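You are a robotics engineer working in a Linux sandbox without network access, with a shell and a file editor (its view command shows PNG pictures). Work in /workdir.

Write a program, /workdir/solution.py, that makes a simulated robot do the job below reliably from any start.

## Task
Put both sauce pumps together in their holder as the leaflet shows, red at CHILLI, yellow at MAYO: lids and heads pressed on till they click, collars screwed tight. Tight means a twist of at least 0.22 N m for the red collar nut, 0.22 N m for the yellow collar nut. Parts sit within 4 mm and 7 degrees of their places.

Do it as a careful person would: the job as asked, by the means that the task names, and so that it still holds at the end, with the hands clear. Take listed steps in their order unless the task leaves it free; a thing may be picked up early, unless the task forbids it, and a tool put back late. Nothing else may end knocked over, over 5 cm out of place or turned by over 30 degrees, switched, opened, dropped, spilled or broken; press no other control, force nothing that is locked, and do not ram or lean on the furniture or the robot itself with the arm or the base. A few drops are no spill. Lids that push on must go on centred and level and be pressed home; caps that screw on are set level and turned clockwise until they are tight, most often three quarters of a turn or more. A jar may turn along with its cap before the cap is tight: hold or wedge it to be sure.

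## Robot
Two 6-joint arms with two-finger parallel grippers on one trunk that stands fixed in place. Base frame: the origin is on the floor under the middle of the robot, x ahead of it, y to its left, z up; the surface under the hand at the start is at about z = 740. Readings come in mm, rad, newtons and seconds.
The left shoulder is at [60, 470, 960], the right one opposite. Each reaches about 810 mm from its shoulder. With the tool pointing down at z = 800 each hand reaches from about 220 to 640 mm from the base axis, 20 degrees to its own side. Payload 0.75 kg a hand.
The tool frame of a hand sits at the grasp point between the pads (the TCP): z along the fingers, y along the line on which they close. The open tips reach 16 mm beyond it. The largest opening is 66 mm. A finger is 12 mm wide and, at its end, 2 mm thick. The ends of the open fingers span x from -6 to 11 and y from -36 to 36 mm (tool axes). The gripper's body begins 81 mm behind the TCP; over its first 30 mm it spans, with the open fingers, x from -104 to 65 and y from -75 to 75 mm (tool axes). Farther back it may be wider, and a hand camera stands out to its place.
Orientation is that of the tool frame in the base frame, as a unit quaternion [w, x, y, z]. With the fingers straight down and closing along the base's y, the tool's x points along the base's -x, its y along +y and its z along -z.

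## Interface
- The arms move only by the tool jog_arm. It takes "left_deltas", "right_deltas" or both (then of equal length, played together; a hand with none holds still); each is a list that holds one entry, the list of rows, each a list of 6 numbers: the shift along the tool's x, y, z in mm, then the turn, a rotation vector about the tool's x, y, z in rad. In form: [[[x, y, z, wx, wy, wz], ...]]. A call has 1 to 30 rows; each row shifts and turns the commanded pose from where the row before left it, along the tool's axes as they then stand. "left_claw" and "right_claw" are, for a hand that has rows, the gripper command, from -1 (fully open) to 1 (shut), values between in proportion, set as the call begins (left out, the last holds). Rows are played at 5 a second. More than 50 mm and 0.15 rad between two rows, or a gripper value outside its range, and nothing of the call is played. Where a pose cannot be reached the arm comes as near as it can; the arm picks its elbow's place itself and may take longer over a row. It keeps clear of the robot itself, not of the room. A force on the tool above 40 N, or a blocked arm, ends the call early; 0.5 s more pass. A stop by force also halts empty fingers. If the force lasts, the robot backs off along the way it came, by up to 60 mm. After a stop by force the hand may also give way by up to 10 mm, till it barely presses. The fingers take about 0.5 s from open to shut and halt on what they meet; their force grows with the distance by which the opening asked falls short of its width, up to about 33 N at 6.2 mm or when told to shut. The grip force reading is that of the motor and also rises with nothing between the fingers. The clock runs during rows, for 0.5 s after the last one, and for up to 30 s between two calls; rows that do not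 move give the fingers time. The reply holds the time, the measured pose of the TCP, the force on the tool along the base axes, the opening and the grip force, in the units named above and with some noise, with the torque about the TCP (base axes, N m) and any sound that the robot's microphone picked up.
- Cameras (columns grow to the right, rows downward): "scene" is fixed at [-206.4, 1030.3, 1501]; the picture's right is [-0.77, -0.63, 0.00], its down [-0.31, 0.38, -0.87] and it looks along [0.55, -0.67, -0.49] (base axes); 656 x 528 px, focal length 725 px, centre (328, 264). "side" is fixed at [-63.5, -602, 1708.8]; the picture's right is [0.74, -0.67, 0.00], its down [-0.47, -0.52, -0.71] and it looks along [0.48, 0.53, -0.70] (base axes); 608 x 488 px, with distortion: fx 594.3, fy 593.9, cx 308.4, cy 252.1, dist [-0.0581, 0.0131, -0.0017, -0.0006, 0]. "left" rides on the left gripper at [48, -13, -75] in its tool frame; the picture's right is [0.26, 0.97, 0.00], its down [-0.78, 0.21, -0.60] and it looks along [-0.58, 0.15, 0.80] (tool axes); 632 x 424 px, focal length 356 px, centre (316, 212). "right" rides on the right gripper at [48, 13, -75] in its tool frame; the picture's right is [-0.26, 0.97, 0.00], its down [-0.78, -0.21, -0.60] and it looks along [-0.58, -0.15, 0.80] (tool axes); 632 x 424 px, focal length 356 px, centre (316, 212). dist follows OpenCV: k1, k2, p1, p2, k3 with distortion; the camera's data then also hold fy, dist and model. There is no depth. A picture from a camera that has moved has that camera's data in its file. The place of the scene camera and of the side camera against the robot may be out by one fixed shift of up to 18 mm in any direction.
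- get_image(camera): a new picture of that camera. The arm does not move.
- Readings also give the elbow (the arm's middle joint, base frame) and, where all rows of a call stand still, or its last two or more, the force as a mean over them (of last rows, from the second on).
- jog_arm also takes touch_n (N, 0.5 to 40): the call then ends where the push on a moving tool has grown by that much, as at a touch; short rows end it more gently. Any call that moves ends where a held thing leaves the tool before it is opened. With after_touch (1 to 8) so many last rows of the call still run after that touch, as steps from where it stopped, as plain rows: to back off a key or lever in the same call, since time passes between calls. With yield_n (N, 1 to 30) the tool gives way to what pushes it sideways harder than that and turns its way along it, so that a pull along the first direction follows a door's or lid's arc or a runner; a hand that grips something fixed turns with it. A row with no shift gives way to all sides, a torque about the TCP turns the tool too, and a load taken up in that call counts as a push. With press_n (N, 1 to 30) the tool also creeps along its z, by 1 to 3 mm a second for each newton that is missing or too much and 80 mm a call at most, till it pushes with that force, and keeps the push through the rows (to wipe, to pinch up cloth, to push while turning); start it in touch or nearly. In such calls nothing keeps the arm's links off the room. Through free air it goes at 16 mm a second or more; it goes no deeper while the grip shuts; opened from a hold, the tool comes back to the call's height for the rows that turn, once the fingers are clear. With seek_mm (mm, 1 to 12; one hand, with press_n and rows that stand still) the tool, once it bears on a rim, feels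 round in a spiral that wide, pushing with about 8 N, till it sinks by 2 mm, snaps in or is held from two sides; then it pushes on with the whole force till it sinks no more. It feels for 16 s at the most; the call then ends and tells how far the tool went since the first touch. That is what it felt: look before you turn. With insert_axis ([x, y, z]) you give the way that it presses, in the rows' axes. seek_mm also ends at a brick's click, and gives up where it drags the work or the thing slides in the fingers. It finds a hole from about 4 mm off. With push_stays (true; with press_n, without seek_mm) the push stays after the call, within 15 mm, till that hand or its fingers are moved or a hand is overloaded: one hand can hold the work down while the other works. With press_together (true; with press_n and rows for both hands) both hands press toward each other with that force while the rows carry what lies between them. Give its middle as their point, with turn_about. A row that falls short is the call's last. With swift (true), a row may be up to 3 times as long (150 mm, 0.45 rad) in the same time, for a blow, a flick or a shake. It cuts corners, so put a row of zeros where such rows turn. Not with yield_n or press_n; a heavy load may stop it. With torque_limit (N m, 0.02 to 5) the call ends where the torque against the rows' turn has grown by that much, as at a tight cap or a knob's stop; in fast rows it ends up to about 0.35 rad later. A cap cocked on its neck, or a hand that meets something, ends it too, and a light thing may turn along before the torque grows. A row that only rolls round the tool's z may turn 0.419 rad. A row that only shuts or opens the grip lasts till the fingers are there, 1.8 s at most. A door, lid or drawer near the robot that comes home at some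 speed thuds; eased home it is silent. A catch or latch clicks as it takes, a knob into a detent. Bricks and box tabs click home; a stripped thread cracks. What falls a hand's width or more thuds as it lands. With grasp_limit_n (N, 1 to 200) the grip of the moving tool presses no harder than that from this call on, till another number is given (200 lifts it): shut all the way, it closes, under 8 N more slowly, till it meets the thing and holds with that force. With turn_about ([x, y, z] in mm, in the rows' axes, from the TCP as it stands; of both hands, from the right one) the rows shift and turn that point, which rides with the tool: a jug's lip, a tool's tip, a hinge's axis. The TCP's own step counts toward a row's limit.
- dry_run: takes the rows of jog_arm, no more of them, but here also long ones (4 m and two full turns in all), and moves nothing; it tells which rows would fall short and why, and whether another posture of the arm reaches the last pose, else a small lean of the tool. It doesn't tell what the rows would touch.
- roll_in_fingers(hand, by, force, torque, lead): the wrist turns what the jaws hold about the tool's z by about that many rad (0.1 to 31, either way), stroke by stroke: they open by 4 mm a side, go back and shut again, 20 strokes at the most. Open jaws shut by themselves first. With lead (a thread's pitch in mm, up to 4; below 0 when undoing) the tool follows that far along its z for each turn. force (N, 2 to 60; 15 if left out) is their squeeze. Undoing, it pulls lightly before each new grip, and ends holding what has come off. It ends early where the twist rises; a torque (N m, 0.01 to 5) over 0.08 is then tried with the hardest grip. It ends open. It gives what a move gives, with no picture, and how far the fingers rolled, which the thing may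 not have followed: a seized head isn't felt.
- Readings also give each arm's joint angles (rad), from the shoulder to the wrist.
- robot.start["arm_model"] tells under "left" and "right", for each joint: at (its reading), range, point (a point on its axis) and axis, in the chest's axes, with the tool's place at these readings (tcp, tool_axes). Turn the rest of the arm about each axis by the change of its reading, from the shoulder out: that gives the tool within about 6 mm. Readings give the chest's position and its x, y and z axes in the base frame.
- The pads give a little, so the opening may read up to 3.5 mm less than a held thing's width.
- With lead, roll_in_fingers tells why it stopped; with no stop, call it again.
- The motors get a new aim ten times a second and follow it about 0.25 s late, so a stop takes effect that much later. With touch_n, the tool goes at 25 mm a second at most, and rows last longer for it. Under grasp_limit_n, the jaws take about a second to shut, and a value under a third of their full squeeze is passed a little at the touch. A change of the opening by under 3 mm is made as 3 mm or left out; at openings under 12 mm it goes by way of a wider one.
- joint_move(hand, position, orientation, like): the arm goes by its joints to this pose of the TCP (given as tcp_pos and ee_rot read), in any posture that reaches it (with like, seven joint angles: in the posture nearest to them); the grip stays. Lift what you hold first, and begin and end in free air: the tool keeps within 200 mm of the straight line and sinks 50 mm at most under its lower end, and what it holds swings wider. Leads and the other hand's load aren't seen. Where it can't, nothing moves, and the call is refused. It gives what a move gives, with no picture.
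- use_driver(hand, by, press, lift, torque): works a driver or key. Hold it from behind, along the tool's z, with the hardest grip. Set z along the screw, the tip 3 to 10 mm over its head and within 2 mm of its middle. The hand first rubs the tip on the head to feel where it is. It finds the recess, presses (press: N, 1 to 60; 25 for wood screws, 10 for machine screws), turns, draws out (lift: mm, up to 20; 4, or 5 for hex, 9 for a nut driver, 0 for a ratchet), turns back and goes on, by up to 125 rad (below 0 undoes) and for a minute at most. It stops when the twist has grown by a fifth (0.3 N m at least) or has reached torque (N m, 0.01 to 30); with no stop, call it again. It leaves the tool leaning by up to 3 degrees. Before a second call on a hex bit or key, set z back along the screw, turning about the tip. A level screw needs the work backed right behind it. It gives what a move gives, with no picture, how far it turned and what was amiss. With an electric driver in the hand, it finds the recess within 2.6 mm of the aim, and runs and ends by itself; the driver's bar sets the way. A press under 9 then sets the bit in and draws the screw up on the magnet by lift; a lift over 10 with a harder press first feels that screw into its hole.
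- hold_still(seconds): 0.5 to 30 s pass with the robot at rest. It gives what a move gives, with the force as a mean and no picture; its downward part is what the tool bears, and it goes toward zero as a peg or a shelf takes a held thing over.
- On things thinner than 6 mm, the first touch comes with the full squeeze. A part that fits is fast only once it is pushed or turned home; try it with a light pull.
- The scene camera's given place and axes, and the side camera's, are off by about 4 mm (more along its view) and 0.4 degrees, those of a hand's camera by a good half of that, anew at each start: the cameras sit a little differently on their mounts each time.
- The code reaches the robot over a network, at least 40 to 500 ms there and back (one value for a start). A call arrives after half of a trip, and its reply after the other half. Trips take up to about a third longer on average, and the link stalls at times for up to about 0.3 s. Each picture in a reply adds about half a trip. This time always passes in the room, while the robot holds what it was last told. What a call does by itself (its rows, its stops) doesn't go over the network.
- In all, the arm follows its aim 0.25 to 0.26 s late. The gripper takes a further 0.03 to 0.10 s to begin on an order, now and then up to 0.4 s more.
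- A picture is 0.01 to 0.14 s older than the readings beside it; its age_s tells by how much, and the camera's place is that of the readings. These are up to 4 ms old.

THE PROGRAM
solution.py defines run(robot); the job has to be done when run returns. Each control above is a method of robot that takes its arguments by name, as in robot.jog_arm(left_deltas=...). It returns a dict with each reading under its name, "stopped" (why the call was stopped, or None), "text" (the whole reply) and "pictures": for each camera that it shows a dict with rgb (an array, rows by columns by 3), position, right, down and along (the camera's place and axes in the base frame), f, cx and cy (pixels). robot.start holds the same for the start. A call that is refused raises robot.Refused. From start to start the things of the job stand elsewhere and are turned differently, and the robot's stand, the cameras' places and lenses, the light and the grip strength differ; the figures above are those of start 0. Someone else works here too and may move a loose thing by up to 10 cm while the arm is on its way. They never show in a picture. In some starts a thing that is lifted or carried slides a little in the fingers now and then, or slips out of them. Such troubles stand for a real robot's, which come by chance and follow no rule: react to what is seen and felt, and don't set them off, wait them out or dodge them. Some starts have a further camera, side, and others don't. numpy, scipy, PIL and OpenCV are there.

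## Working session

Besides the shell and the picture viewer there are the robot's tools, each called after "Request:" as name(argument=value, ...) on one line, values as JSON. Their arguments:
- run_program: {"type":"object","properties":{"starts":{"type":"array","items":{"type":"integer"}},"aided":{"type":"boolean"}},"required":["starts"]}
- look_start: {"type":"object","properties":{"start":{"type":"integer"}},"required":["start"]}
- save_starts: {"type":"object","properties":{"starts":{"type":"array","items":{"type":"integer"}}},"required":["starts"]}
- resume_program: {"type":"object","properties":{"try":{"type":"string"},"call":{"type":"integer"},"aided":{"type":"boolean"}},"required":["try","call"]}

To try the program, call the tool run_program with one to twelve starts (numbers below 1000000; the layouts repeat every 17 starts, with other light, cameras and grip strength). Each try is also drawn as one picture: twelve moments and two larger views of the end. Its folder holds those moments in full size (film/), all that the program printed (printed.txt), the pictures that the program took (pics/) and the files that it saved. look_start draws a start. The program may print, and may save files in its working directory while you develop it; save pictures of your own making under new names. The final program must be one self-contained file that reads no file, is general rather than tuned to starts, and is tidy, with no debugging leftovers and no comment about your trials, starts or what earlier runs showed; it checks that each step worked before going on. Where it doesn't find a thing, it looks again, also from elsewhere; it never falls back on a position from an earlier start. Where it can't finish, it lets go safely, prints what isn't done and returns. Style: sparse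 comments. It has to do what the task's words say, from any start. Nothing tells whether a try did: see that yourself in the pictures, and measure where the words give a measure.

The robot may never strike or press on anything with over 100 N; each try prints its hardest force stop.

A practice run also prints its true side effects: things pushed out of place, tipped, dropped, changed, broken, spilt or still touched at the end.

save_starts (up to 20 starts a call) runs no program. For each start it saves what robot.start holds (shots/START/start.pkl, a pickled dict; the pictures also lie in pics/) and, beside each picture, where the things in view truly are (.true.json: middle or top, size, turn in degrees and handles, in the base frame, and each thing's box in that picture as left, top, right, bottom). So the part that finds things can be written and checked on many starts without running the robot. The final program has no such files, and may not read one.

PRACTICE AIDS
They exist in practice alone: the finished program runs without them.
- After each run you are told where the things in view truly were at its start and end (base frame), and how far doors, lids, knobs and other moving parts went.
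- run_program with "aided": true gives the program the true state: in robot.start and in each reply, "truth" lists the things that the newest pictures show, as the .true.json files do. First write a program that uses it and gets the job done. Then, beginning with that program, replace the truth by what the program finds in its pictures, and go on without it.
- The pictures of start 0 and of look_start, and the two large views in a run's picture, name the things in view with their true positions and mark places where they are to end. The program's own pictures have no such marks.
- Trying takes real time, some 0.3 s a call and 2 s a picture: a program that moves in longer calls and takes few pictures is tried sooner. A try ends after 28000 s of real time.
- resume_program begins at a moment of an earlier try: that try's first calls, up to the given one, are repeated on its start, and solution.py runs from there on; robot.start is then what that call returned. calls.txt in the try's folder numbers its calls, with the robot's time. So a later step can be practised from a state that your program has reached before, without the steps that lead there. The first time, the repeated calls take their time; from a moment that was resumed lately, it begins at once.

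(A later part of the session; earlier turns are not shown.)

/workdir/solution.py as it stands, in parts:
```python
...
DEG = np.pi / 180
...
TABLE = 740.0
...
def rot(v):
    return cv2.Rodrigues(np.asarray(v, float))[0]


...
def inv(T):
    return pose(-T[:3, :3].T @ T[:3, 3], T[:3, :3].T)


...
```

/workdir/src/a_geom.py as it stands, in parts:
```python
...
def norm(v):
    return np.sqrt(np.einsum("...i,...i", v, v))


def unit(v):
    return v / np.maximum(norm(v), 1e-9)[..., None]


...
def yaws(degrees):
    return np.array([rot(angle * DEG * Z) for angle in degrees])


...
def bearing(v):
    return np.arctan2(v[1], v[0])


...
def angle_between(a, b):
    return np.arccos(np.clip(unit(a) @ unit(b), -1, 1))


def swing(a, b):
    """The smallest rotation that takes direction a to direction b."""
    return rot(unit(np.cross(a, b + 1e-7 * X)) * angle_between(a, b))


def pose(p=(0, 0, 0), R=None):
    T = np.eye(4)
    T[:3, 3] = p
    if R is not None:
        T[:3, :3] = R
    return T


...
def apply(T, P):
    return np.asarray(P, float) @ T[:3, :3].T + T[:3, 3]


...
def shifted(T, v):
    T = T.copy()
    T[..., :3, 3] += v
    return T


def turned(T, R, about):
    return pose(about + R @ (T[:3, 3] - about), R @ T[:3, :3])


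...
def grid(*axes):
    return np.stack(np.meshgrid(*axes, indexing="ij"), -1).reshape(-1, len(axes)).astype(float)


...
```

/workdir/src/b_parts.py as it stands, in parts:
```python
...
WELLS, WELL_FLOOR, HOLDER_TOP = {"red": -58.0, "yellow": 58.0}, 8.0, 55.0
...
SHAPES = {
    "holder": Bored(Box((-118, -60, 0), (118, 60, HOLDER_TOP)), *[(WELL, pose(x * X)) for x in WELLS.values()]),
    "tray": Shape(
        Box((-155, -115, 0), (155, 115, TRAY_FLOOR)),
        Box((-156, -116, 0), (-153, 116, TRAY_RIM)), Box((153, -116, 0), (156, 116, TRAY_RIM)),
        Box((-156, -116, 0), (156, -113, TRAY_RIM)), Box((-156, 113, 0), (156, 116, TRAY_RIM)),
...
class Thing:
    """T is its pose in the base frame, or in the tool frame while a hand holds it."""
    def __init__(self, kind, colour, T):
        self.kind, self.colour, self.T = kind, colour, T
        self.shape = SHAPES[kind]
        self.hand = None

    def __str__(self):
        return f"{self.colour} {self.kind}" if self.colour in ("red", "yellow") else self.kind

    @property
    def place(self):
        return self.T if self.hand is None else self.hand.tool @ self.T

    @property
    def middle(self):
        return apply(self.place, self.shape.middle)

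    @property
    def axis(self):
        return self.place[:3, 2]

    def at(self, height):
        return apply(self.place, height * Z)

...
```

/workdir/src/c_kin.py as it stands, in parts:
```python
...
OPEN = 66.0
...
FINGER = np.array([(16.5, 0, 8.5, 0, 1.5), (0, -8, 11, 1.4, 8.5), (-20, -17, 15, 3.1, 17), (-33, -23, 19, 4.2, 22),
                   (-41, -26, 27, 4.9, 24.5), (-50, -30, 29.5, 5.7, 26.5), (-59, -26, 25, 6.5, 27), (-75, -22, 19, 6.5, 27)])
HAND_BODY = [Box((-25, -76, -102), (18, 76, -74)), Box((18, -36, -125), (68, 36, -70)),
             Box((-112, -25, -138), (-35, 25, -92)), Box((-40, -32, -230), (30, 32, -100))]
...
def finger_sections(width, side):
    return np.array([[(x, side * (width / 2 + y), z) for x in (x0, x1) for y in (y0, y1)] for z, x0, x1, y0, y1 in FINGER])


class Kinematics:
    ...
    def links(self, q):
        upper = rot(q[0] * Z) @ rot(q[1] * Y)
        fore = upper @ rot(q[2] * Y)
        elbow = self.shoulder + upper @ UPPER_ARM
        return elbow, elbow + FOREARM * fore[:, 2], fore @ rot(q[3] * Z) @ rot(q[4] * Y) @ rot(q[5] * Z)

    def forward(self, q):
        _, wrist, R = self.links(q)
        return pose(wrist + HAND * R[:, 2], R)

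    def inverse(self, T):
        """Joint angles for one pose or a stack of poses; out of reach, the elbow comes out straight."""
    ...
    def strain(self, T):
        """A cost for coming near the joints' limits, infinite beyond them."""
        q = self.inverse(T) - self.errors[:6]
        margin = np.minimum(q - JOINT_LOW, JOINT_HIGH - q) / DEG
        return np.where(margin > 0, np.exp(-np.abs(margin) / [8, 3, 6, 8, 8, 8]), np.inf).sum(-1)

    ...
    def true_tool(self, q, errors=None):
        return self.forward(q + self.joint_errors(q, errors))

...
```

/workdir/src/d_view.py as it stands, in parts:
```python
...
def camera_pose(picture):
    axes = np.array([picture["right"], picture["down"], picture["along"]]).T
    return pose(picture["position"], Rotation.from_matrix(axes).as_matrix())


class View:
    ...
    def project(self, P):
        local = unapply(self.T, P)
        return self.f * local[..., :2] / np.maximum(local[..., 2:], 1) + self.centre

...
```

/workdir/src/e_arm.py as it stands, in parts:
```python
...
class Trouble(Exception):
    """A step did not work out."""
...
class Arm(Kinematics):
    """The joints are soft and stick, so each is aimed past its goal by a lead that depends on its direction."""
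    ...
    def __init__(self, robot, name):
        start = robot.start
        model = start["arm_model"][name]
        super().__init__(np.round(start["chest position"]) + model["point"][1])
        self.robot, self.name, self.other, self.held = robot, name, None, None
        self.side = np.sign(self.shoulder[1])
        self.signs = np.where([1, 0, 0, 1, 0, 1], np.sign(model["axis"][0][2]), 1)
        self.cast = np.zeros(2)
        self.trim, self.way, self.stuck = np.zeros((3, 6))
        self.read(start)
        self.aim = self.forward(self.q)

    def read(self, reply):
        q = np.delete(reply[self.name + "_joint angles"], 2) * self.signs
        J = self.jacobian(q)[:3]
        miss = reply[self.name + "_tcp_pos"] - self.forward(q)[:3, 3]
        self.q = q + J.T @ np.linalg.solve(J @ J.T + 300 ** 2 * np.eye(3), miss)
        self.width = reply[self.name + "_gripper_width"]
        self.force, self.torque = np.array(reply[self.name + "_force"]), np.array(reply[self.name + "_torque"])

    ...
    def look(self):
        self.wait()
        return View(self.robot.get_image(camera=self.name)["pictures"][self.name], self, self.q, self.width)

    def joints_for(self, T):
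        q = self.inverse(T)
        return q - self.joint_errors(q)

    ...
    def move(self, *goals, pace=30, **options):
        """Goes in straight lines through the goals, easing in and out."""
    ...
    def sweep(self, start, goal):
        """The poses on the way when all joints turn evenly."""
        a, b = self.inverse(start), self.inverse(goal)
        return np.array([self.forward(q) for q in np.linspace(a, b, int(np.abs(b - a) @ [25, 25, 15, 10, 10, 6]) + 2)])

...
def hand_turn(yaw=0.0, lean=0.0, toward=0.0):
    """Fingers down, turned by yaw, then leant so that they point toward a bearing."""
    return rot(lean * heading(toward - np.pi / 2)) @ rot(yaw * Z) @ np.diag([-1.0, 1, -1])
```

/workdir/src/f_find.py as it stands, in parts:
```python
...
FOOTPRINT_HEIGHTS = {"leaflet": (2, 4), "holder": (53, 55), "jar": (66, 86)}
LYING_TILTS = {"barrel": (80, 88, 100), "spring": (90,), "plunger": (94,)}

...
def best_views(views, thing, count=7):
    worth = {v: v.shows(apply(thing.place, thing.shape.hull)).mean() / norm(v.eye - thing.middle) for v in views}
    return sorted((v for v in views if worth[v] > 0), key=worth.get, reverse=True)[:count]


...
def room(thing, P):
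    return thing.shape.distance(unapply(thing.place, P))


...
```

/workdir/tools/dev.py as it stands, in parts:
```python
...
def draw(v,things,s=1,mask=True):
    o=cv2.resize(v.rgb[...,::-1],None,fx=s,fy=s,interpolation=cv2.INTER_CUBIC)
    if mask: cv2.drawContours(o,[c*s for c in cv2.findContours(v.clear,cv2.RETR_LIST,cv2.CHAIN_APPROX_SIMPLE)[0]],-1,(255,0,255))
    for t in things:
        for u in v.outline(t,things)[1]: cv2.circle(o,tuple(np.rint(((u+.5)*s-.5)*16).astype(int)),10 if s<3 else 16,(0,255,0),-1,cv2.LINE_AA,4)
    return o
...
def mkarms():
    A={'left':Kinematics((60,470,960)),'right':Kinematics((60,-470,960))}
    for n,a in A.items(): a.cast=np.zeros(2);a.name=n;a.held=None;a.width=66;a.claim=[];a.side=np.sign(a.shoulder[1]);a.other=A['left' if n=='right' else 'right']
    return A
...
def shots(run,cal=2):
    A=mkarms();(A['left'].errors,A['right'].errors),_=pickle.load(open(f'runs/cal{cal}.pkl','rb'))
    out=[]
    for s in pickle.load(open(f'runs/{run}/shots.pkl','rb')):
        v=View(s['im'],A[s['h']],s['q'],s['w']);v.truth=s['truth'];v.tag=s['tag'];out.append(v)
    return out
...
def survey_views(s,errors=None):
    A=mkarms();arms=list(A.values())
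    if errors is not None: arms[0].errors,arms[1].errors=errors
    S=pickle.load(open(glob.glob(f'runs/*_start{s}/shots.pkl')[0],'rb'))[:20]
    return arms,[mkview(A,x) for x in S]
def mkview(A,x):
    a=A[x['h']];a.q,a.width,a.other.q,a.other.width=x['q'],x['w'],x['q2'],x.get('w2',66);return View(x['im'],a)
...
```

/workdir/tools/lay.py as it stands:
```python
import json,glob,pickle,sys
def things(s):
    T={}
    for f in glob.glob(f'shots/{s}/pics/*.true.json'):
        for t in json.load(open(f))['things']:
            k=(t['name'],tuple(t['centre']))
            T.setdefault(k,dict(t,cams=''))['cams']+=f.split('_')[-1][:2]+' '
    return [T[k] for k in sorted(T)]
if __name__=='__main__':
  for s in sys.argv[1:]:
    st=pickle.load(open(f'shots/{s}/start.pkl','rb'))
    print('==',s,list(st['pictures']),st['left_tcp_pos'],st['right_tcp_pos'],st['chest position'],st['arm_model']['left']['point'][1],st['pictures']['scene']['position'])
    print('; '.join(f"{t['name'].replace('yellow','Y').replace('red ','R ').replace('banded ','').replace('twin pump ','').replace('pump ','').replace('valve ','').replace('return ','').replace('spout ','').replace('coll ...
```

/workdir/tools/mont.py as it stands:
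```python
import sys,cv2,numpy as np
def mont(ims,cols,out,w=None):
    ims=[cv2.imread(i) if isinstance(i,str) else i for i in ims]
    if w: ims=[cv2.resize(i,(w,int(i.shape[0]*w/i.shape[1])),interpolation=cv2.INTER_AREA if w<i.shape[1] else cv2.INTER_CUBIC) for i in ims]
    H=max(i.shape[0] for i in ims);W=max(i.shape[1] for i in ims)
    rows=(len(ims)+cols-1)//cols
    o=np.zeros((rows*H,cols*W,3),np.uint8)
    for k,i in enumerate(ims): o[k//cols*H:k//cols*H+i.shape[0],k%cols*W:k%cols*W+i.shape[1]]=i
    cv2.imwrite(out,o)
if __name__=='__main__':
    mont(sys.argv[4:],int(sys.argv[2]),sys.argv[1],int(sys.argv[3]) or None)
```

```bash
cd /workdir && cat > src/g_plan.py <<'E'


# ---------------------------------------------------------------- planning grips, routes and viewpoints

# For each part: its width in the jaws, the heights on it to grip at, and how far along the tool's z the pads meet it.
GRIPS = {"jar": (3.1, (100,), 4), "lid": (37.7, (23,), 10), "barrel": (37.4, (125,), 11), "ball": (12.2, (7,), 13),
         "spring": (20.1, (40,), 12.5), "plunger": (10.5, (52, 66), 14), "nut": (49.3, (14,), 10), "head": (32.3, (14,), 10)}
PAD_X, JAR_WALL = 3.5, 40.3
Grip = collections.namedtuple("Grip", "T opening cost")


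def hand_spheres():
    """Spheres that fill the shut hand: x, y, z, radius, and the way each moves as the jaws open."""
    spheres = []
    for z, side in itertools.product((16, 12, 7, 1, -6, -15, -26, -38, -52, -66), (-1, 1)):
        x0, x1, y0, y1 = (np.interp(-z, -FINGER[:, 0], column) for column in FINGER.T[1:])
        r = (y1 - y0) / 2
        spheres.append(grid(np.linspace(x0 + r, x1 - r, 3), [side * (y0 + r)], [z], [r], [side]))
    for box in HAND_BODY:
        r = (box.high - box.low).min() / 2
        axes = [np.linspace(a + r, b - r, int(np.ceil((b - a - 2 * r) / (1.5 * r))) + 1) for a, b in zip(box.low, box.high)]
        spheres.append(grid(*axes, [1.3 * r], [0]))
    return np.concatenate(spheres)


SPHERES = hand_spheres()


def turns_about(point, rotations):
    return np.array([turned(pose(), R, point) for R in rotations])


SPINS = turns_about(0 * Z, yaws(range(0, 360, 10)))


@functools.cache
def symmetries(kind):
    """The turns in a part's own frame that leave it as it is."""
    tips = {"ball": range(-60, 61, 12), "spring": (0, 180)}.get(kind, [0])
    tips = turns_about(SHAPES[kind].middle * Z, [rot(tip * DEG * Y) for tip in tips])
    return SPINS[:1] if kind == "head" else (SPINS[:, None] @ tips).reshape(-1, 4, 4)


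@functools.cache
def grips(kind):
    """All ways to hold a part, as poses of the tool in the part's frame."""
    width, heights, pad = GRIPS[kind]
    leans = [0] if kind == "ball" else range(-72, 73, 8)
    walls = (-JAR_WALL, JAR_WALL) if kind == "jar" else [0]
    bearings = (45, 65, 90, 115, 135, 225, 245, 270, 295, 315) if kind == "head" else [0]
    found = []
    for height, lean, wall, yaw, spare in itertools.product(heights, leans, walls, bearings, (22, 11)):
        R = hand_turn(yaw * DEG, lean * DEG, yaw * DEG)
        T = pose([0, wall, height] - R @ [PAD_X, 0, pad], R)
        found.append((T, min(width + spare, OPEN), 11 / spare + 0.2 * (lean < 0) + abs(wall) * (lean / 300) ** 2))
    return Grip(*map(np.array, zip(*found)))


def way_out(poses):
    """Upward, as far as the fingers can slide that way past what lies between them."""
    return unit(Z - poses[..., 2:3, 1] * poses[..., :3, 1])


class Scene:
    def __init__(self, arms):
        self.arms, self.things = arms, []

    def all(self, kind):
        return [t for t in self.things if t.kind == kind]

    def home(self, arm):
        return pose((330, 480 * arm.side, 1040), hand_turn())

    def obstacles(self, arm, ignore=()):
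        elbow, wrist, _ = arm.other.links(arm.other.q)
        return ([t for t in self.things if t.hand is not arm and t not in ignore]
                + [Thing("hand", "grey", T) for T in [arm.other.tool, *arm.other.claim]]
                + [Thing("forearm", "grey", pose(elbow, swing(Z, wrist - elbow)))])

    def gaps(self, P, radii, obstacles, horizon):
        """The free room round each sphere, up to the horizon."""
        wall = min([t.T[0, 3] + t.shape.high[0] - 10 for t in self.all("leaflet")], default=np.inf)
        radii = np.broadcast_to(radii, P.shape[:-1])
        gap = np.minimum(np.minimum(P[..., 2] - TABLE, wall - P[..., 0]) - radii, horizon)
        coordinates = np.moveaxis(P, -1, 0).astype(np.float32, order="C")
        low, high = coordinates - (radii + horizon), coordinates + (radii + horizon)
        for thing in obstacles:
            extra = 12 if thing.kind in ("hand", "forearm") else 0
            hull = apply(thing.place, thing.shape.hull)
            near = ((high > hull.min(0)[:, None, None] - extra) & (low < hull.max(0)[:, None, None] + extra)).all(0)
            if near.any():
                gap[near] = np.minimum(gap[near], room(thing, P[near]) - radii[near] - extra)
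        return gap

    def hand_gaps(self, arm, poses, opening, obstacles, horizon, load=None):
        local = SPHERES[:, :3] + np.multiply.outer(np.broadcast_to(opening, len(poses)) / 2, SPHERES[:, 4:] * Y)
        radii = SPHERES[:, 3]
        if load is not None:
            local = np.concatenate([local, np.broadcast_to(load, (len(poses), *load.shape))], 1)
            radii = np.r_[radii, np.zeros(len(load))]
        return self.gaps(local @ np.swapaxes(poses[:, :3, :3], 1, 2) + poses[:, None, :3, 3], radii, obstacles, horizon)

    def rate(self, arm, poses, opening, rise, obstacles):
        """The cost of coming down to each pose from a height, by joint limits, lean and room."""
        opening, up = np.broadcast_to(opening, poses.shape[:-2]), way_out(poses)
        cost = np.maximum(arm.strain(shifted(poses, -3 * up)), arm.strain(shifted(poses, rise * up)) / 2)
        cost += (np.arccos(np.clip(-poses[..., 2, 2], -1, 1)) / (45 * DEG)) ** 2
        cost += np.where(up[..., 2] > 0.8, 12 * (1 - up[..., 2]), np.inf)
        for height in [h for h in (0, 15, 45, 90) if h <= rise]:
            possible = np.isfinite(cost)
            gaps = self.hand_gaps(arm, shifted(poses, height * up)[possible], opening[possible], obstacles, 9)
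            tight = np.where(gaps > 0.5, ((9 - gaps) / 6) ** 3, np.inf)
            cost[possible] += (tight.max(1) + 0.1 * tight.sum(1)) / (2 if height else 1)
        return cost

    def rate_grips(self, arm, part, grip, T):
        """Tool poses and their costs, for each grip and each turn, with the part resting at this pose."""
        poses = T @ symmetries(part.kind) @ grip.T[..., None, :, :]
        obstacles = self.obstacles(arm, [part]) + [Thing(part.kind, part.colour, T)]
        return poses, self.rate(arm, poses, np.array(grip.opening)[..., None], 60, obstacles)

    def rate_fitting(self, arm, part, grip, pump):
        """The same for letting go of the part in the pump; a head is best set on with its spout already right."""
        seat = pump.seat(part.kind)
        turns = SPINS if part.kind != "ball" else symmetries("ball")
        poses = shifted(seat, UNFASTENED.get(part.kind, 0) * Z) @ turns @ grip.T[..., None, :, :]
        guide, lead = ENTRIES[part.kind][0]
        rise = pump.mouth(guide)[2] - lead - seat[2, 3] + HOVER
        if part.kind in DROPPED_IN:
            tips = finger_sections(0, 1)[:2].reshape(-1, 3)
            lowest = (poses[..., 2, :3] @ tips.T).min(-1) + poses[..., 2, 3]
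            drop = pump.mouth(guide)[2] + 2.5 - lowest
            poses, rise = shifted(poses, drop[..., None] * Z), rise - np.median(drop)
        cost = self.rate(arm, poses, np.array(grip.opening)[..., None], max(rise, 45), self.obstacles(arm, [part]))
        return poses, cost + (part.kind == "head") * 0.4 * np.sqrt(np.abs(1 - turns[:, 0, 0]))

    def spare_places(self, part):
        """Poses of the part on a free spot of the table between the arms: standing, or lying in various directions."""
        spots = grid([290, 320, 350], np.arange(-120, 121, 20), [TABLE + 20])
        free = np.min([room(t, spots) for t in self.things if t is not part], 0)
        spot = spots[(np.minimum(free, part.shape.reach + 60) - 0.2 * np.abs(spots[:, 1])).argmax()]
        turns = [] if part.kind == "barrel" else list(yaws(range(0, 360, 45 if part.kind == "head" else 360)))
        if part.kind == "barrel" or part.kind in LYING_TILTS and abs(part.axis[2]) < 0.5:
            turns += list(yaws(range(0, 360, 30)) @ rot(LYING_TILTS[part.kind][0] * DEG * Y))
        for R in turns:
            yield pose(np.r_[(spot - R @ part.shape.middle)[:2], TABLE - (part.shape.hull @ R[2]).min()], R)

    def plan_transfer(self, part, pump):
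        """The arm and grip to take the part with, and where to set it down first if that is easier than one move."""
        grip = grips(part.kind)
        taking = np.array([self.rate_grips(arm, part, grip, part.T)[1].min(1) for arm in self.arms]) + grip.cost
        fitting = np.array([self.rate_fitting(arm, part, grip, pump)[1].min(1) for arm in self.arms])
        plans = [(taking + fitting, None)]
        if part.kind != "ball" and plans[0][0].min() > taking.min() + fitting.min() + 2:
            for place in self.spare_places(part):
                there = np.array([self.rate_grips(arm, part, grip, place)[1].min(1) for arm in self.arms]) / 3
                plans.append((taking + there + (there + fitting).min() + 1.5, place))
        cost, place = min(plans, key=lambda plan: plan[0].min())
        if not np.isfinite(cost.min()):
            raise Trouble(f"no grip brings the {part} to its place")
        arm, best = np.unravel_index(cost.argmin(), cost.shape)
        return self.arms[arm], Grip(*(column[best] for column in grip)), place

    def route(self, arm, goal, opening):
        """Stops on a free way to the goal, from a few raised and drawn-in copies of both ends."""
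        ends = np.array([arm.tool, goal])
        detours = np.array([shifted(T, up * Z - back * unit((T[:3, 3] - arm.shoulder) * [1, 1, 0]))
                            for T in ends for up, back in grid([0, 50, 120, 200], [0, 70, 150])[1:]] + [self.home(arm)])
        stops = np.concatenate([ends, detours[np.isfinite(arm.strain(detours))]])
        obstacles = self.obstacles(arm)
        load = apply(arm.held.T, np.concatenate([apply(T, s.skin) for s, T in arm.held.shape.solids])) if arm.held else None
        free = self.hand_gaps(arm, stops, opening, obstacles, 25, load).min(1)
        least = min(6, free[:2].min() - 1.5)
        stops = stops[free > least]
        q = arm.inverse(stops) * [500, 450, 350, 150, 200, 80]
        lengths, checked = norm(q[:, None] - q) + 60, set()
        while True:
            total, previous = dijkstra(lengths, indices=1, return_predecessors=True)
            if not np.isfinite(total[0]):
                raise Trouble(f"the {arm.name} arm finds no free way")
            way = [0]
            while way[-1] != 1:
                way.append(previous[way[-1]])
            legs = set(itertools.pairwise(way)) - checked
            if not legs:
                return stops[way[1:]]
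            for i, j in legs:
                free = self.hand_gaps(arm, arm.sweep(stops[i], stops[j]), opening, obstacles, 25, load).min(1)
                lengths[i, j] += ((25 - free) ** 2).sum() if free.min() > least else np.inf
            checked |= legs

    def viewpoints(self, arm, point, distance, elevation, views=(), ignore=()):
        """Tool poses that show a point in the gap between the fingers, best first, from other sides than the given views."""
        mount = arm.mount[:3, 3]
        sight = unit(24 * Z - mount)
        around, down, roll, far = grid(np.arange(0, 360, 15) * DEG, np.minimum(elevation + np.array([0, 12, 26]), 90) * DEG,
                                       np.arange(0, 360, 30) * DEG, distance * np.array([1, 1.25, 1.6])).T
        R = Rotation.from_euler("ZYZ", np.c_[around, np.pi / 2 + down, roll]).as_matrix() @ swing(sight, Z)
        poses, along = np.tile(pose(), (len(R), 1, 1)), R @ sight
        poses[:, :3, :3], poses[:, :3, 3] = R, point - far[:, None] * along - R @ mount
        cost = arm.strain(poses) + 2 * far / distance + down / (30 * DEG) + 0.15 * norm(arm.inverse(poses) - arm.q)
        for view in views:
            cost += 4 * (along @ unit(point - view.eye)) ** 2
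        best = np.argsort(cost)[:min(400, np.isfinite(cost).sum())]
        free = self.hand_gaps(arm, poses[best], OPEN, self.obstacles(arm), 30).min(1)
        steps = np.linspace(0.2, 0.8, 12)
        line = point - (far[:, None] * along)[best, None] * steps[:, None]
        hidden = np.clip(-self.gaps(line, 20 * (1 - steps), self.obstacles(arm, ignore, claims=False), 0).min(1), 0, 40)
        cost = cost[best] + np.where(free > 15, (30 - free) / 15, np.inf) + hidden / 8
        return poses[best[np.argsort(cost)[:np.isfinite(cost).sum()]]]
E
python3 - <<'E'
def sub(f,a,b,n=1):
    s=open(f).read(); assert a in s,(f,a); open(f,'w').write(s.replace(a,b,n))
f='/workdir/src/g_plan.py'
sub(f,'def obstacles(self, arm, ignore=()):','def obstacles(self, arm, ignore=(), claims=True):')
sub(f,'[arm.other.tool, *arm.other.claim]','[arm.other.tool] + claims * arm.other.claim')
f='/workdir/src/f_find.py'
sub(f,'"barrel": (80, 88, 100)','"barrel": (86, 78, 98)')
open('/workdir/src/b_parts.py','a').write('''

# The parts in the leaflet's order, with the height of each one's foot above the floor of its well.
SEATS = {"jar": 0, "lid": 103, "barrel": 10, "ball": 74, "spring": 76, "plunger": 124, "nut": 121.5, "head": 187.5}
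UNFASTENED = {"nut": 9, "head": 5}
DROPPED_IN = ("barrel", "ball", "spring")
# The narrow places on a part's way down: whose top it has to pass, and with which height of its own.
ENTRIES = {"jar": [("holder", 0)], "lid": [("jar", 0)], "barrel": [("lid", 0), ("lid", 55)], "ball": [("barrel", 0)],
           "spring": [("barrel", 0)], "plunger": [("barrel", 0)], "nut": [("plunger", 0), ("plunger", 17.5), ("barrel", 0)],
           "head": [("plunger", 0)]}
HOVER = 20


class Pump:
    def __init__(self, colour, holder):
        self.colour, self.holder, self.parts = colour, holder, {}

    def mouth(self, kind):
        if kind == "holder":
            return apply(self.holder.T, [WELLS[self.colour], 0, HOLDER_TOP])
        return self.parts[kind].at(SHAPES[kind].high[2])

    def seat(self, kind):
        """Where a part belongs; a head there points its spout to the side of the labels."""
        guide = ENTRIES[kind][-1][0]
        return pose(np.r_[self.mouth(guide)[:2], TABLE + WELL_FLOOR + SEATS[kind]], rot(bearing(self.holder.T[:3, 0]) * Z))
''')
E
cat > tools/sub.py <<'E'
def sub(f,a,b,n=1):
    s=open(f).read(); assert a in s,(f,a); open(f,'w').write(s.replace(a,b,n))
E
cat >> tools/dev.py <<'E'
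def scene(s):
    e,c,T=pickle.load(open(f'runs/scene{s}.pkl','rb'))
    st=pickle.load(open('shots/2/start.pkl','rb'))
    class Rb: start=st
    L,R=Arm(Rb,'left'),Arm(Rb,'right');L.other,R.other=R,L;L.errors,R.errors=e;L.cast,R.cast=c
    S=Scene([L,R]);S.things=[Thing(*t) for t in T]
    for a in S.arms: a.q=a.joints_for(S.home(a))
    return S
E
python3 - <<'E'
import sys; sys.path.insert(0,'/workdir/tools')
from sub import sub
f='/workdir/src/e_arm.py'
sub(f,'''        self.aim = self.forward(self.q)
''','''        self.aim, self.claim = self.forward(self.q), []
        self.mount = inv(self.aim) @ camera_pose(start["pictures"][name])
''')
sub(f,'''    @property
    def tool(self):
        return self.true_tool(self.q)

''','')
sub(f,', self, self.q, self.width)',', self)')
E
cat > tools/plan.py <<'E'
import sys; sys.path.insert(0,'tools')
from dev import *
lean=lambda T:angle_between(T[:3,2],-Z)/DEG
for s in map(int,sys.argv[1:]):
    S=scene(s);t0=time.process_time();pumps=[Pump(c,S.all('holder')[0]) for c in WELLS];out=[]
    for t in S.all('lid'): t.T=turned(t.T,swing(t.axis,Z),t.middle)
    for kind in SEATS:
        for p in pumps:
            ps=[t for t in S.all(kind) if t.colour in(p.colour,'grey') and not any(t in q.parts.values() for q in pumps)]
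            side=np.sign(p.mouth('holder')[1]-p.holder.T[1,3]);part=max(ps,key=lambda t:side*t.middle[1]);txt=f'{p.colour[0]}{kind[:4]}'
            if kind=='spring' and abs(part.axis[2])<.5 and part.axis[0]>0: part.T=part.T@symmetries(kind)[1]
            try:
              for leg in range(3):
                arm,g,place=S.plan_transfer(part,p)
                P,c=S.rate_grips(arm,part,g,part.T);G=P[c.argmin()];gap=S.hand_gaps(arm,G[None],g.opening,S.obstacles(arm),20).min()
                n1=len(S.route(arm,shifted(G,45*Z),66))
                arm.q=arm.joints_for(shifted(G,60*Z));part.T=inv(g.T);part.hand=arm;arm.held=part
                P,c2=S.rate_fitting(arm,part,g,p) if place is None else S.rate_grips(arm,part,g,place);F=P[c2.argmin()]
                up=p.mouth(ENTRIES[kind][0][0])[2]+HOVER-apply(F@part.T,part.shape.hull)[:,2].min() if place is None else 25
                n2=len(S.route(arm,shifted(F,up*Z),GRIPS[kind][0]));arm.q=arm.joints_for(shifted(F,up*Z))
                txt+=f' {arm.name[0].upper()}{lean(G):.0f}>{lean(F):.0f} g{gap:.0f} c{c.min()+c2.min():.0f} r{n1}{n2}'
                if place is None:
                    arm.claim=[F];m=p.mouth(ENTRIES[kind][0][0])+10*Z
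                    class V: eye=apply(arm.tool,arm.mount[:3,3])
                    A=S.viewpoints(arm.other,m,190,15,[V],[part,*p.parts.values()]);S.route(arm.other,A[0],66)
                    class W: eye=apply(A[0],arm.other.mount[:3,3])
                    B=S.viewpoints(arm.other,m,190,15,[V,W],[part,*p.parts.values()]);e2=apply(B[0],arm.other.mount[:3,3]);arm.claim=[]
                    txt+=f' o{norm(W.eye-m):.0f}/{90-angle_between(W.eye-m,Z)/DEG:.0f}/{angle_between(W.eye-m,e2-m)/DEG:.0f}'
                part.hand=arm.held=None;part.T=p.seat(kind) if place is None else place
                arm.q=arm.joints_for(shifted(F,45*Z));S.route(arm,S.home(arm),g.opening);arm.q=arm.joints_for(S.home(arm))
                if place is None: break
            except (Trouble,IndexError) as e:
                txt+=f' !!! {e}'
                for a in S.arms: a.q=a.joints_for(S.home(a));a.held=None;a.claim=[]
            part.hand=None;part.T=p.seat(kind);p.parts[kind]=part;out.append(txt)
    print('==',s%17,f'{time.process_time()-t0:.0f}s','; '.join(out),flush=True)
E
python3 tools/plan.py 102 106
```

```text
== 0 7s rjar L24>24 g10 c1 r11 o190/15/58; yjar R41>40 g6 c2 r11 o190/15/72; rlid R40>40 g3 c3 r11 o190/15/86; ylid L24>24 g3 c2 r11 o190/15/72; rbarr R35>56 g8 c2 r11 o190/15/72; ybarr L8>8 g10 c0 r11 o238/15/86; rball R0>48 g3 c4 r11 o190/15/58; yball L0>12 g3 c4 r11 o238/15/72; rspri R0>0 g11 c0 r11 L16>16 g11 c1 r11 o190/15/72; yspri L16>16 g11 c1 r11 o238/15/100; rplun R48>48 g10 c2 r11 o190/15/43; yplun L0>0 g10 c0 r11 o190/15/86; rnut L24>24 g6 c1 r11 o238/15/72; ynut R0>0 g7 c0 r11 L0>0 g7 c0 r11 o238/15/72; rhead L25>24 g6 c1 r11 o238/15/72; yhead R0>0 g7 c0 r11 L0>0 g7 c0 r11 o238/15/72
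== 4 7s rjar L1>0 g10 c0 r11 o238/15/72; yjar R32>32 g9 c1 r11 o190/15/83; rlid R16>16 g4 c2 r11 L0>0 g4 c1 r11 o238/15/43; ylid L16>16 g3 c2 r11 o190/15/86; rbarr L14>14 g10 c0 r11 L30>56 g10 c2 r11 o190/15/70; ybarr R48>40 g8 c3 r11 o190/15/72; rball L0>12 g3 c3 r11 o238/15/72; yball R0>36 g3 c4 r11 o304/15/86; rspri L16>16 g9 c1 r11 o190/15/70; yspri R32>32 g11 c2 r11 o190/15/72; rplun R23>72 g2 c5 r11 L0>0 g10 c0 r11 o190/15/58; yplun L24>24 g10 c1 r11 o190/15/43; rnut L0>0 g7 c0 r11 o304/15/58; ynut R40>40 g6 c2 r11 o190/15/72; rhead L9>16 g8 c0 r11 o304/15/86; yhead R2>0 g7 c0 r11 L24>24 g6 c1 r11 o237/15/100
```

```bash
cd /workdir && (python3 tools/plan.py 103 104 105 107 108 109 110 111 > /tmp/a.txt & python3 tools/plan.py 112 113 114 115 116 117 118 > /tmp/b.txt; wait); cat /tmp/a.txt /tmp/b.txt | python3 -c "
import sys,re
for l in sys.stdin:
    parts=l.strip().split('; ');keep=[]
    for p in parts:
        le=[int(x) for m in re.findall(r'[LR](\d+)>(\d+)',p) for x in m];c=[int(x) for x in re.findall(r' c(\d+)',p)]
        if '!!!' in p or max(le)>48 or max(c)>4 or re.search(r' r(?!11)\d\d',p): keep.append(p)
    print(l[:9],sum(len(re.findall('>',p)) for p in parts),'; '.join(keep))
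"
```

```text
== 1 5s r 16 ybarr L12>72 g10 c3 r11 o190/15/83; rball !!! no grip brings the ball to its place
== 2 5s r 17 yball !!! no grip brings the ball to its place
== 3 4s r 16 ybarr L34>56 g10 c2 r11 o190/15/29; rspri R16>72 g4 c4 r11 o190/15/86
== 5 5s r 17 rbarr !!! no grip brings the barrel to its place; ybarr R16>64 g10 c2 r11 o238/15/14
== 6 6s r 18 ybarr !!! no grip brings the barrel to its place
== 7 5s r 18 rbarr !!! no grip brings the barrel to its place; rball R0>12 g2 c5 r11 o304/15/86
== 8 5s r 18 ybarr L16>64 g10 c2 r11 o238/15/0; rball R0>24 g2 c5 r11 o238/15/72
== 9 5s r 18 ybarr R31>56 g9 c2 r11 o237/15/72
== 10 5s  18 rbarr L33>56 g5 c3 r11 o190/15/86
== 11 5s  16 
== 12 4s  16 
== 13 5s  16 rbarr L19>64 g10 c2 r11 o190/15/83; ybarr !!! no grip brings the barrel to its place; yball R12>24 g3 c5 r11 o238/15/100
== 14 5s  16 ybarr R45>48 g4 c5 r11 o190/15/86; yball !!! no grip brings the ball to its place
== 15 4s  15 ybarr !!! no grip brings the barrel to its place; rspri L39>48 g1 c7 r11 o190/15/86
== 16 5s  18 rbarr R20>72 g3 c5 r11 o238/15/58
```

```bash
cd /workdir && cat > /tmp/t.py <<'E'
import sys; sys.path.insert(0,'tools')
from dev import *
ims=[]
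for s,kind in ((103,'ball'),(104,'ball'),(116,'ball'),(107,'barrel'),(108,'barrel'),(109,'barrel'),(115,'barrel'),(117,'barrel')):
    S=scene(s);arms,V=survey_views(s,[a.errors for a in S.arms])
    for part in S.all(kind):
        O=[t for t in S.things if t.kind not in('jar','lid') and (kind=='barrel' or t.kind!='barrel')];K=S.things;S.things=O
        c=min(S.rate_grips(a,part,grips(kind),part.T)[1].min() for a in S.arms);S.things=K
        p=part.at(GRIPS[kind][1][0])
        print(s%17,kind,p.round(),part.axis,round(c,1),[(str(t),round(float(room(t,p)),1)) for t in O if t is not part and room(t,p)<60])
        if c>4:
            for v in best_views(V,part,2):
                u=v.project(p);z=2.2*norm(v.eye-p)/350*(2 if kind=='ball' else 1);M=np.array([[-z,0,200+z*u[0]],[0,-z,200+z*u[1]]]);ims.append(cv2.warpAffine(draw(v,[part],1,0),M,(400,400),flags=cv2.INTER_CUBIC))
mont(ims,4,'view/a.png')
E
python3 /tmp/t.py
```

```text
1 ball [384. 313. 747.] [-0. -0.  1.] 1.7 [('tray', 26.0), ('red head', 58.3)]
1 ball [ 413. -294.  747.] [-0. -0.  1.] inf [('tray', 2.3)]
2 ball [413. 304. 747.] [-0. -0.  1.] 1.7 [('tray', 43.7)]
2 ball [ 477. -313.  747.] [0. 0. 1.] inf [('tray', 6.2)]
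14 ball [479. 243. 755.] [-0. -0.  1.] 2.2 [('tray', 6.4), ('red head', 53.0), ('spring', 28.6)]
14 ball [ 406. -375.  747.] [ 0. -0.  1.] inf [('tray', 2.5), ('yellow nut', 43.1)]
5 barrel [ 558. -285.  780.] [0.52 0.83 0.21] 0.0 [('tray', 34.5), ('leaflet', 45.8)]
5 barrel [610. 357. 767.] [ 0.99 -0.1   0.07] inf [('tray', 18.0)]
6 barrel [ 567. -255.  873.] [0. 0. 1.] 0.0 []
6 barrel [620. 446. 767.] [ 0.96 -0.28  0.03] inf [('tray', 20.5)]
7 barrel [564. 414. 874.] [ 0. -0.  1.] 0.0 []
7 barrel [ 528. -444.  765.] [ 0.29  0.95 -0.09] inf [('tray', 18.3), ('spring', 24.6)]
13 barrel [ 626. -194.  774.] [0.47 0.87 0.16] inf [('tray', 21.5), ('leaflet', 30.4)]
13 barrel [615. 549. 778.] [0.42 0.89 0.18] 0.1 [('tray', 30.8)]
15 barrel [569. 488. 872.] [0.01 0.   1.  ] 0.0 []
15 barrel [ 586. -109.  759.] [-0.15  0.96 -0.24] inf [('tray', 50.2), ('leaflet', 21.3), ('holder', 50.0)]
```

View /workdir/view/a.png

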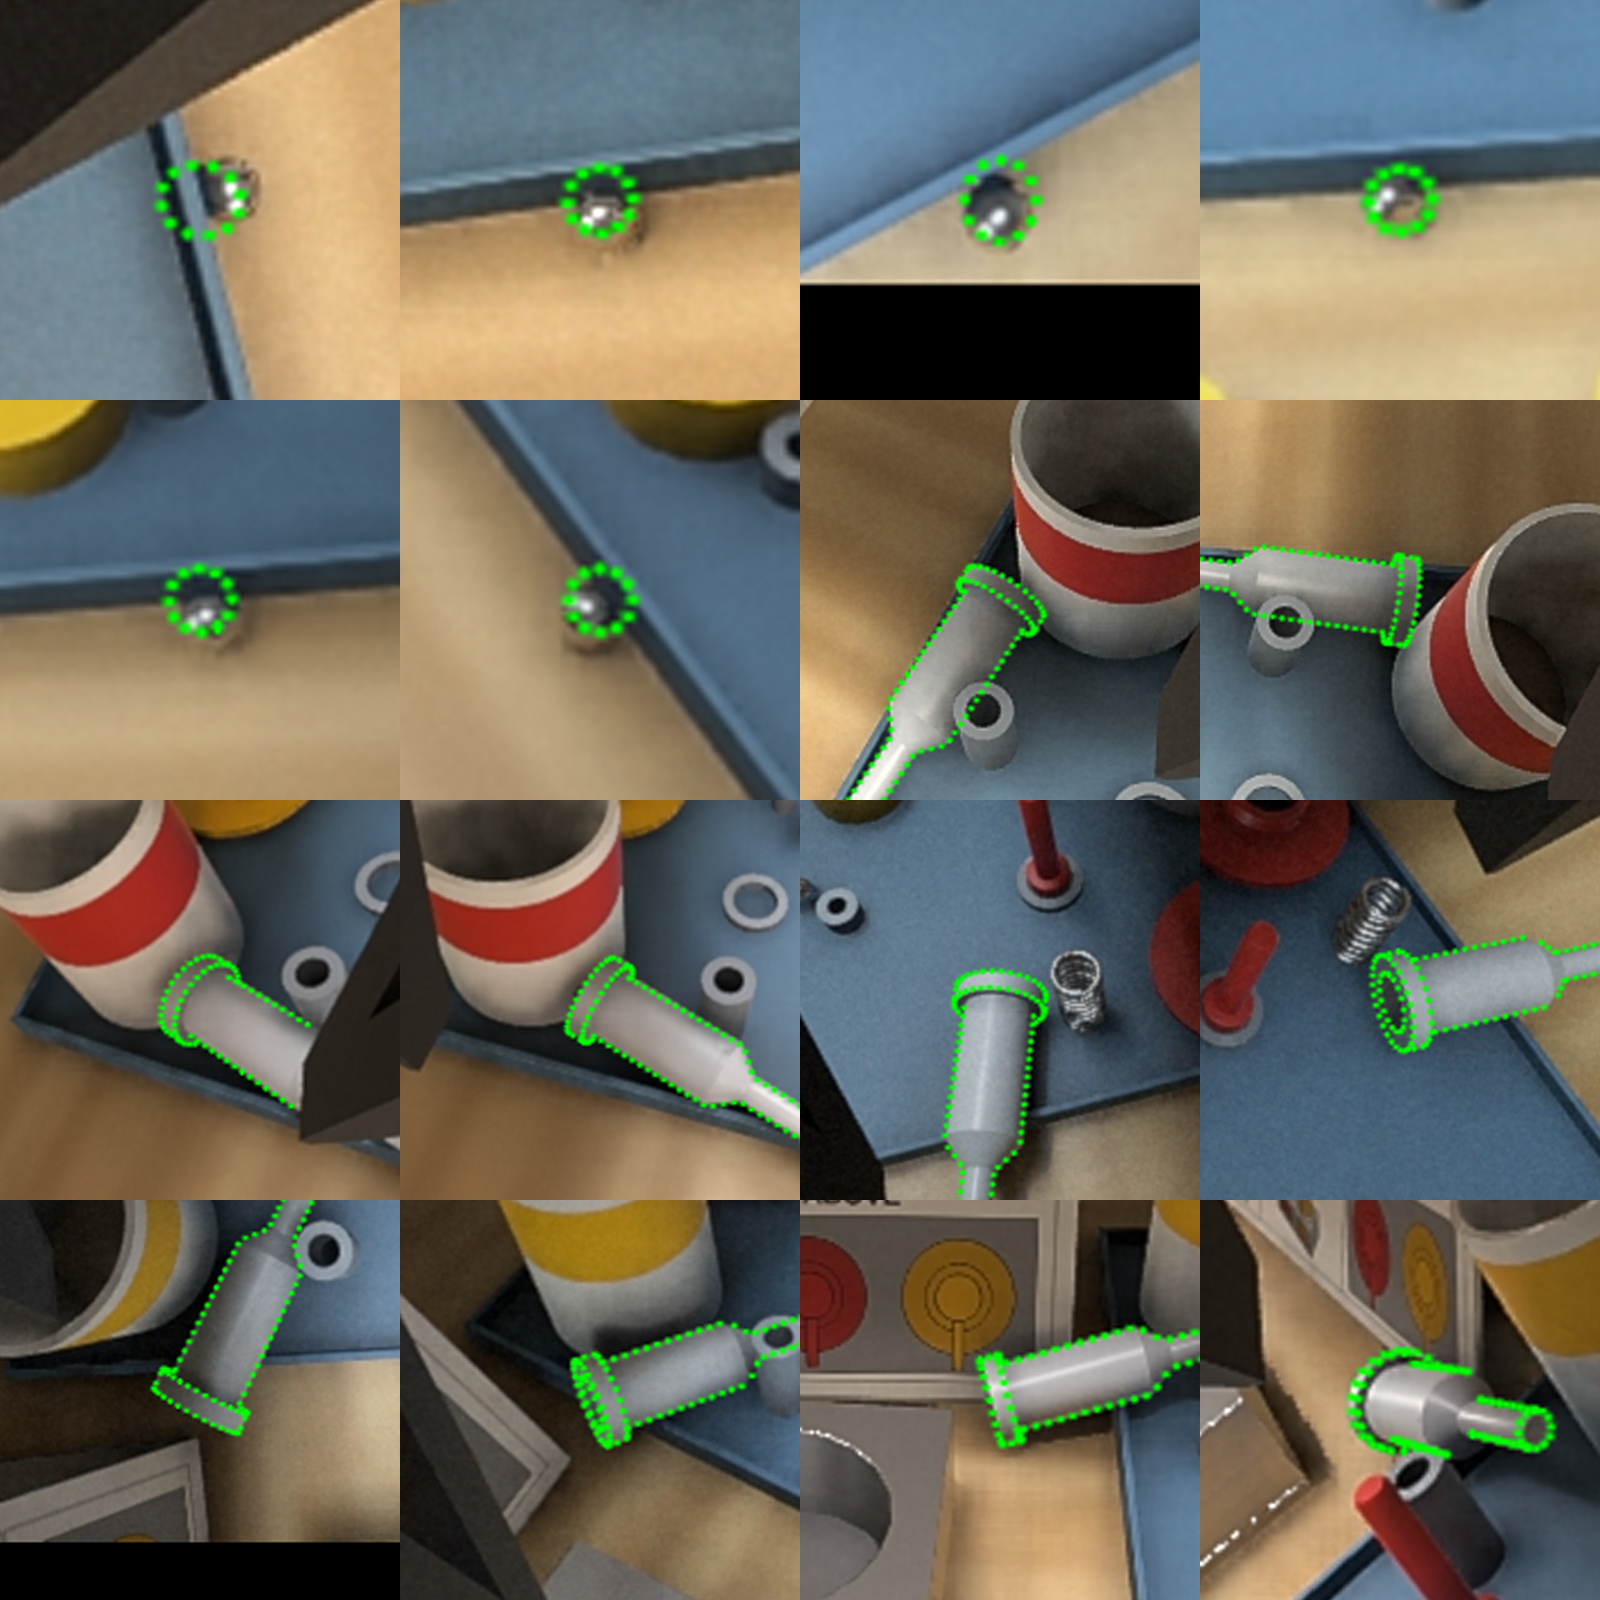

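```bash
cd /workdir && cat > /tmp/t.py <<'E'
import sys; sys.path.insert(0,'tools')
from dev import *
ims=[]
for f in sorted(glob.glob('runs/0[12]*_start2/shots.pkl')):
    for s in pickle.load(open(f,'rb')):
        if 'ball' in s.get('tag',''):
            A=mkarms();(A['left'].errors,A['right'].errors),_=pickle.load(open(f'runs/cal2.pkl','rb'));v=mkview(A,s)
            for t in s['truth']:
                p=np.array(t['centre'])
                if 'ball' in t['name'] and norm(v.eye-p)<260:
                    print(f,s['tag'],norm(v.eye-p))
                    u=v.project(p);z=10*norm(v.eye-p)/350;M=np.array([[-z,0,150+z*u[0]],[0,-z,150+z*u[1]]]);ims.append(cv2.warpAffine(v.rgb[...,::-1].copy(),M,(300,300),flags=cv2.INTER_CUBIC))
mont(ims[:10],5,'view/a.png')
E
python3 /tmp/t.py
```

```text
runs/010_start2/shots.pkl ball 122.72163896690333
runs/010_start2/shots.pkl ball held 100.35207177563237
runs/010_start2/shots.pkl ball over 99.64770467752919
runs/010_start2/shots.pkl ball over 201.97249825367552
runs/012_start2/shots.pkl ball 121.36095485364777
runs/012_start2/shots.pkl ball held 98.32537672152971
runs/012_start2/shots.pkl ball over 97.49414226516991
runs/012_start2/shots.pkl ball over 220.02361036688916
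runs/012_start2/shots.pkl ball in 224.74887483241355
runs/012_start2/shots.pkl ball done 197.04281542986598
```

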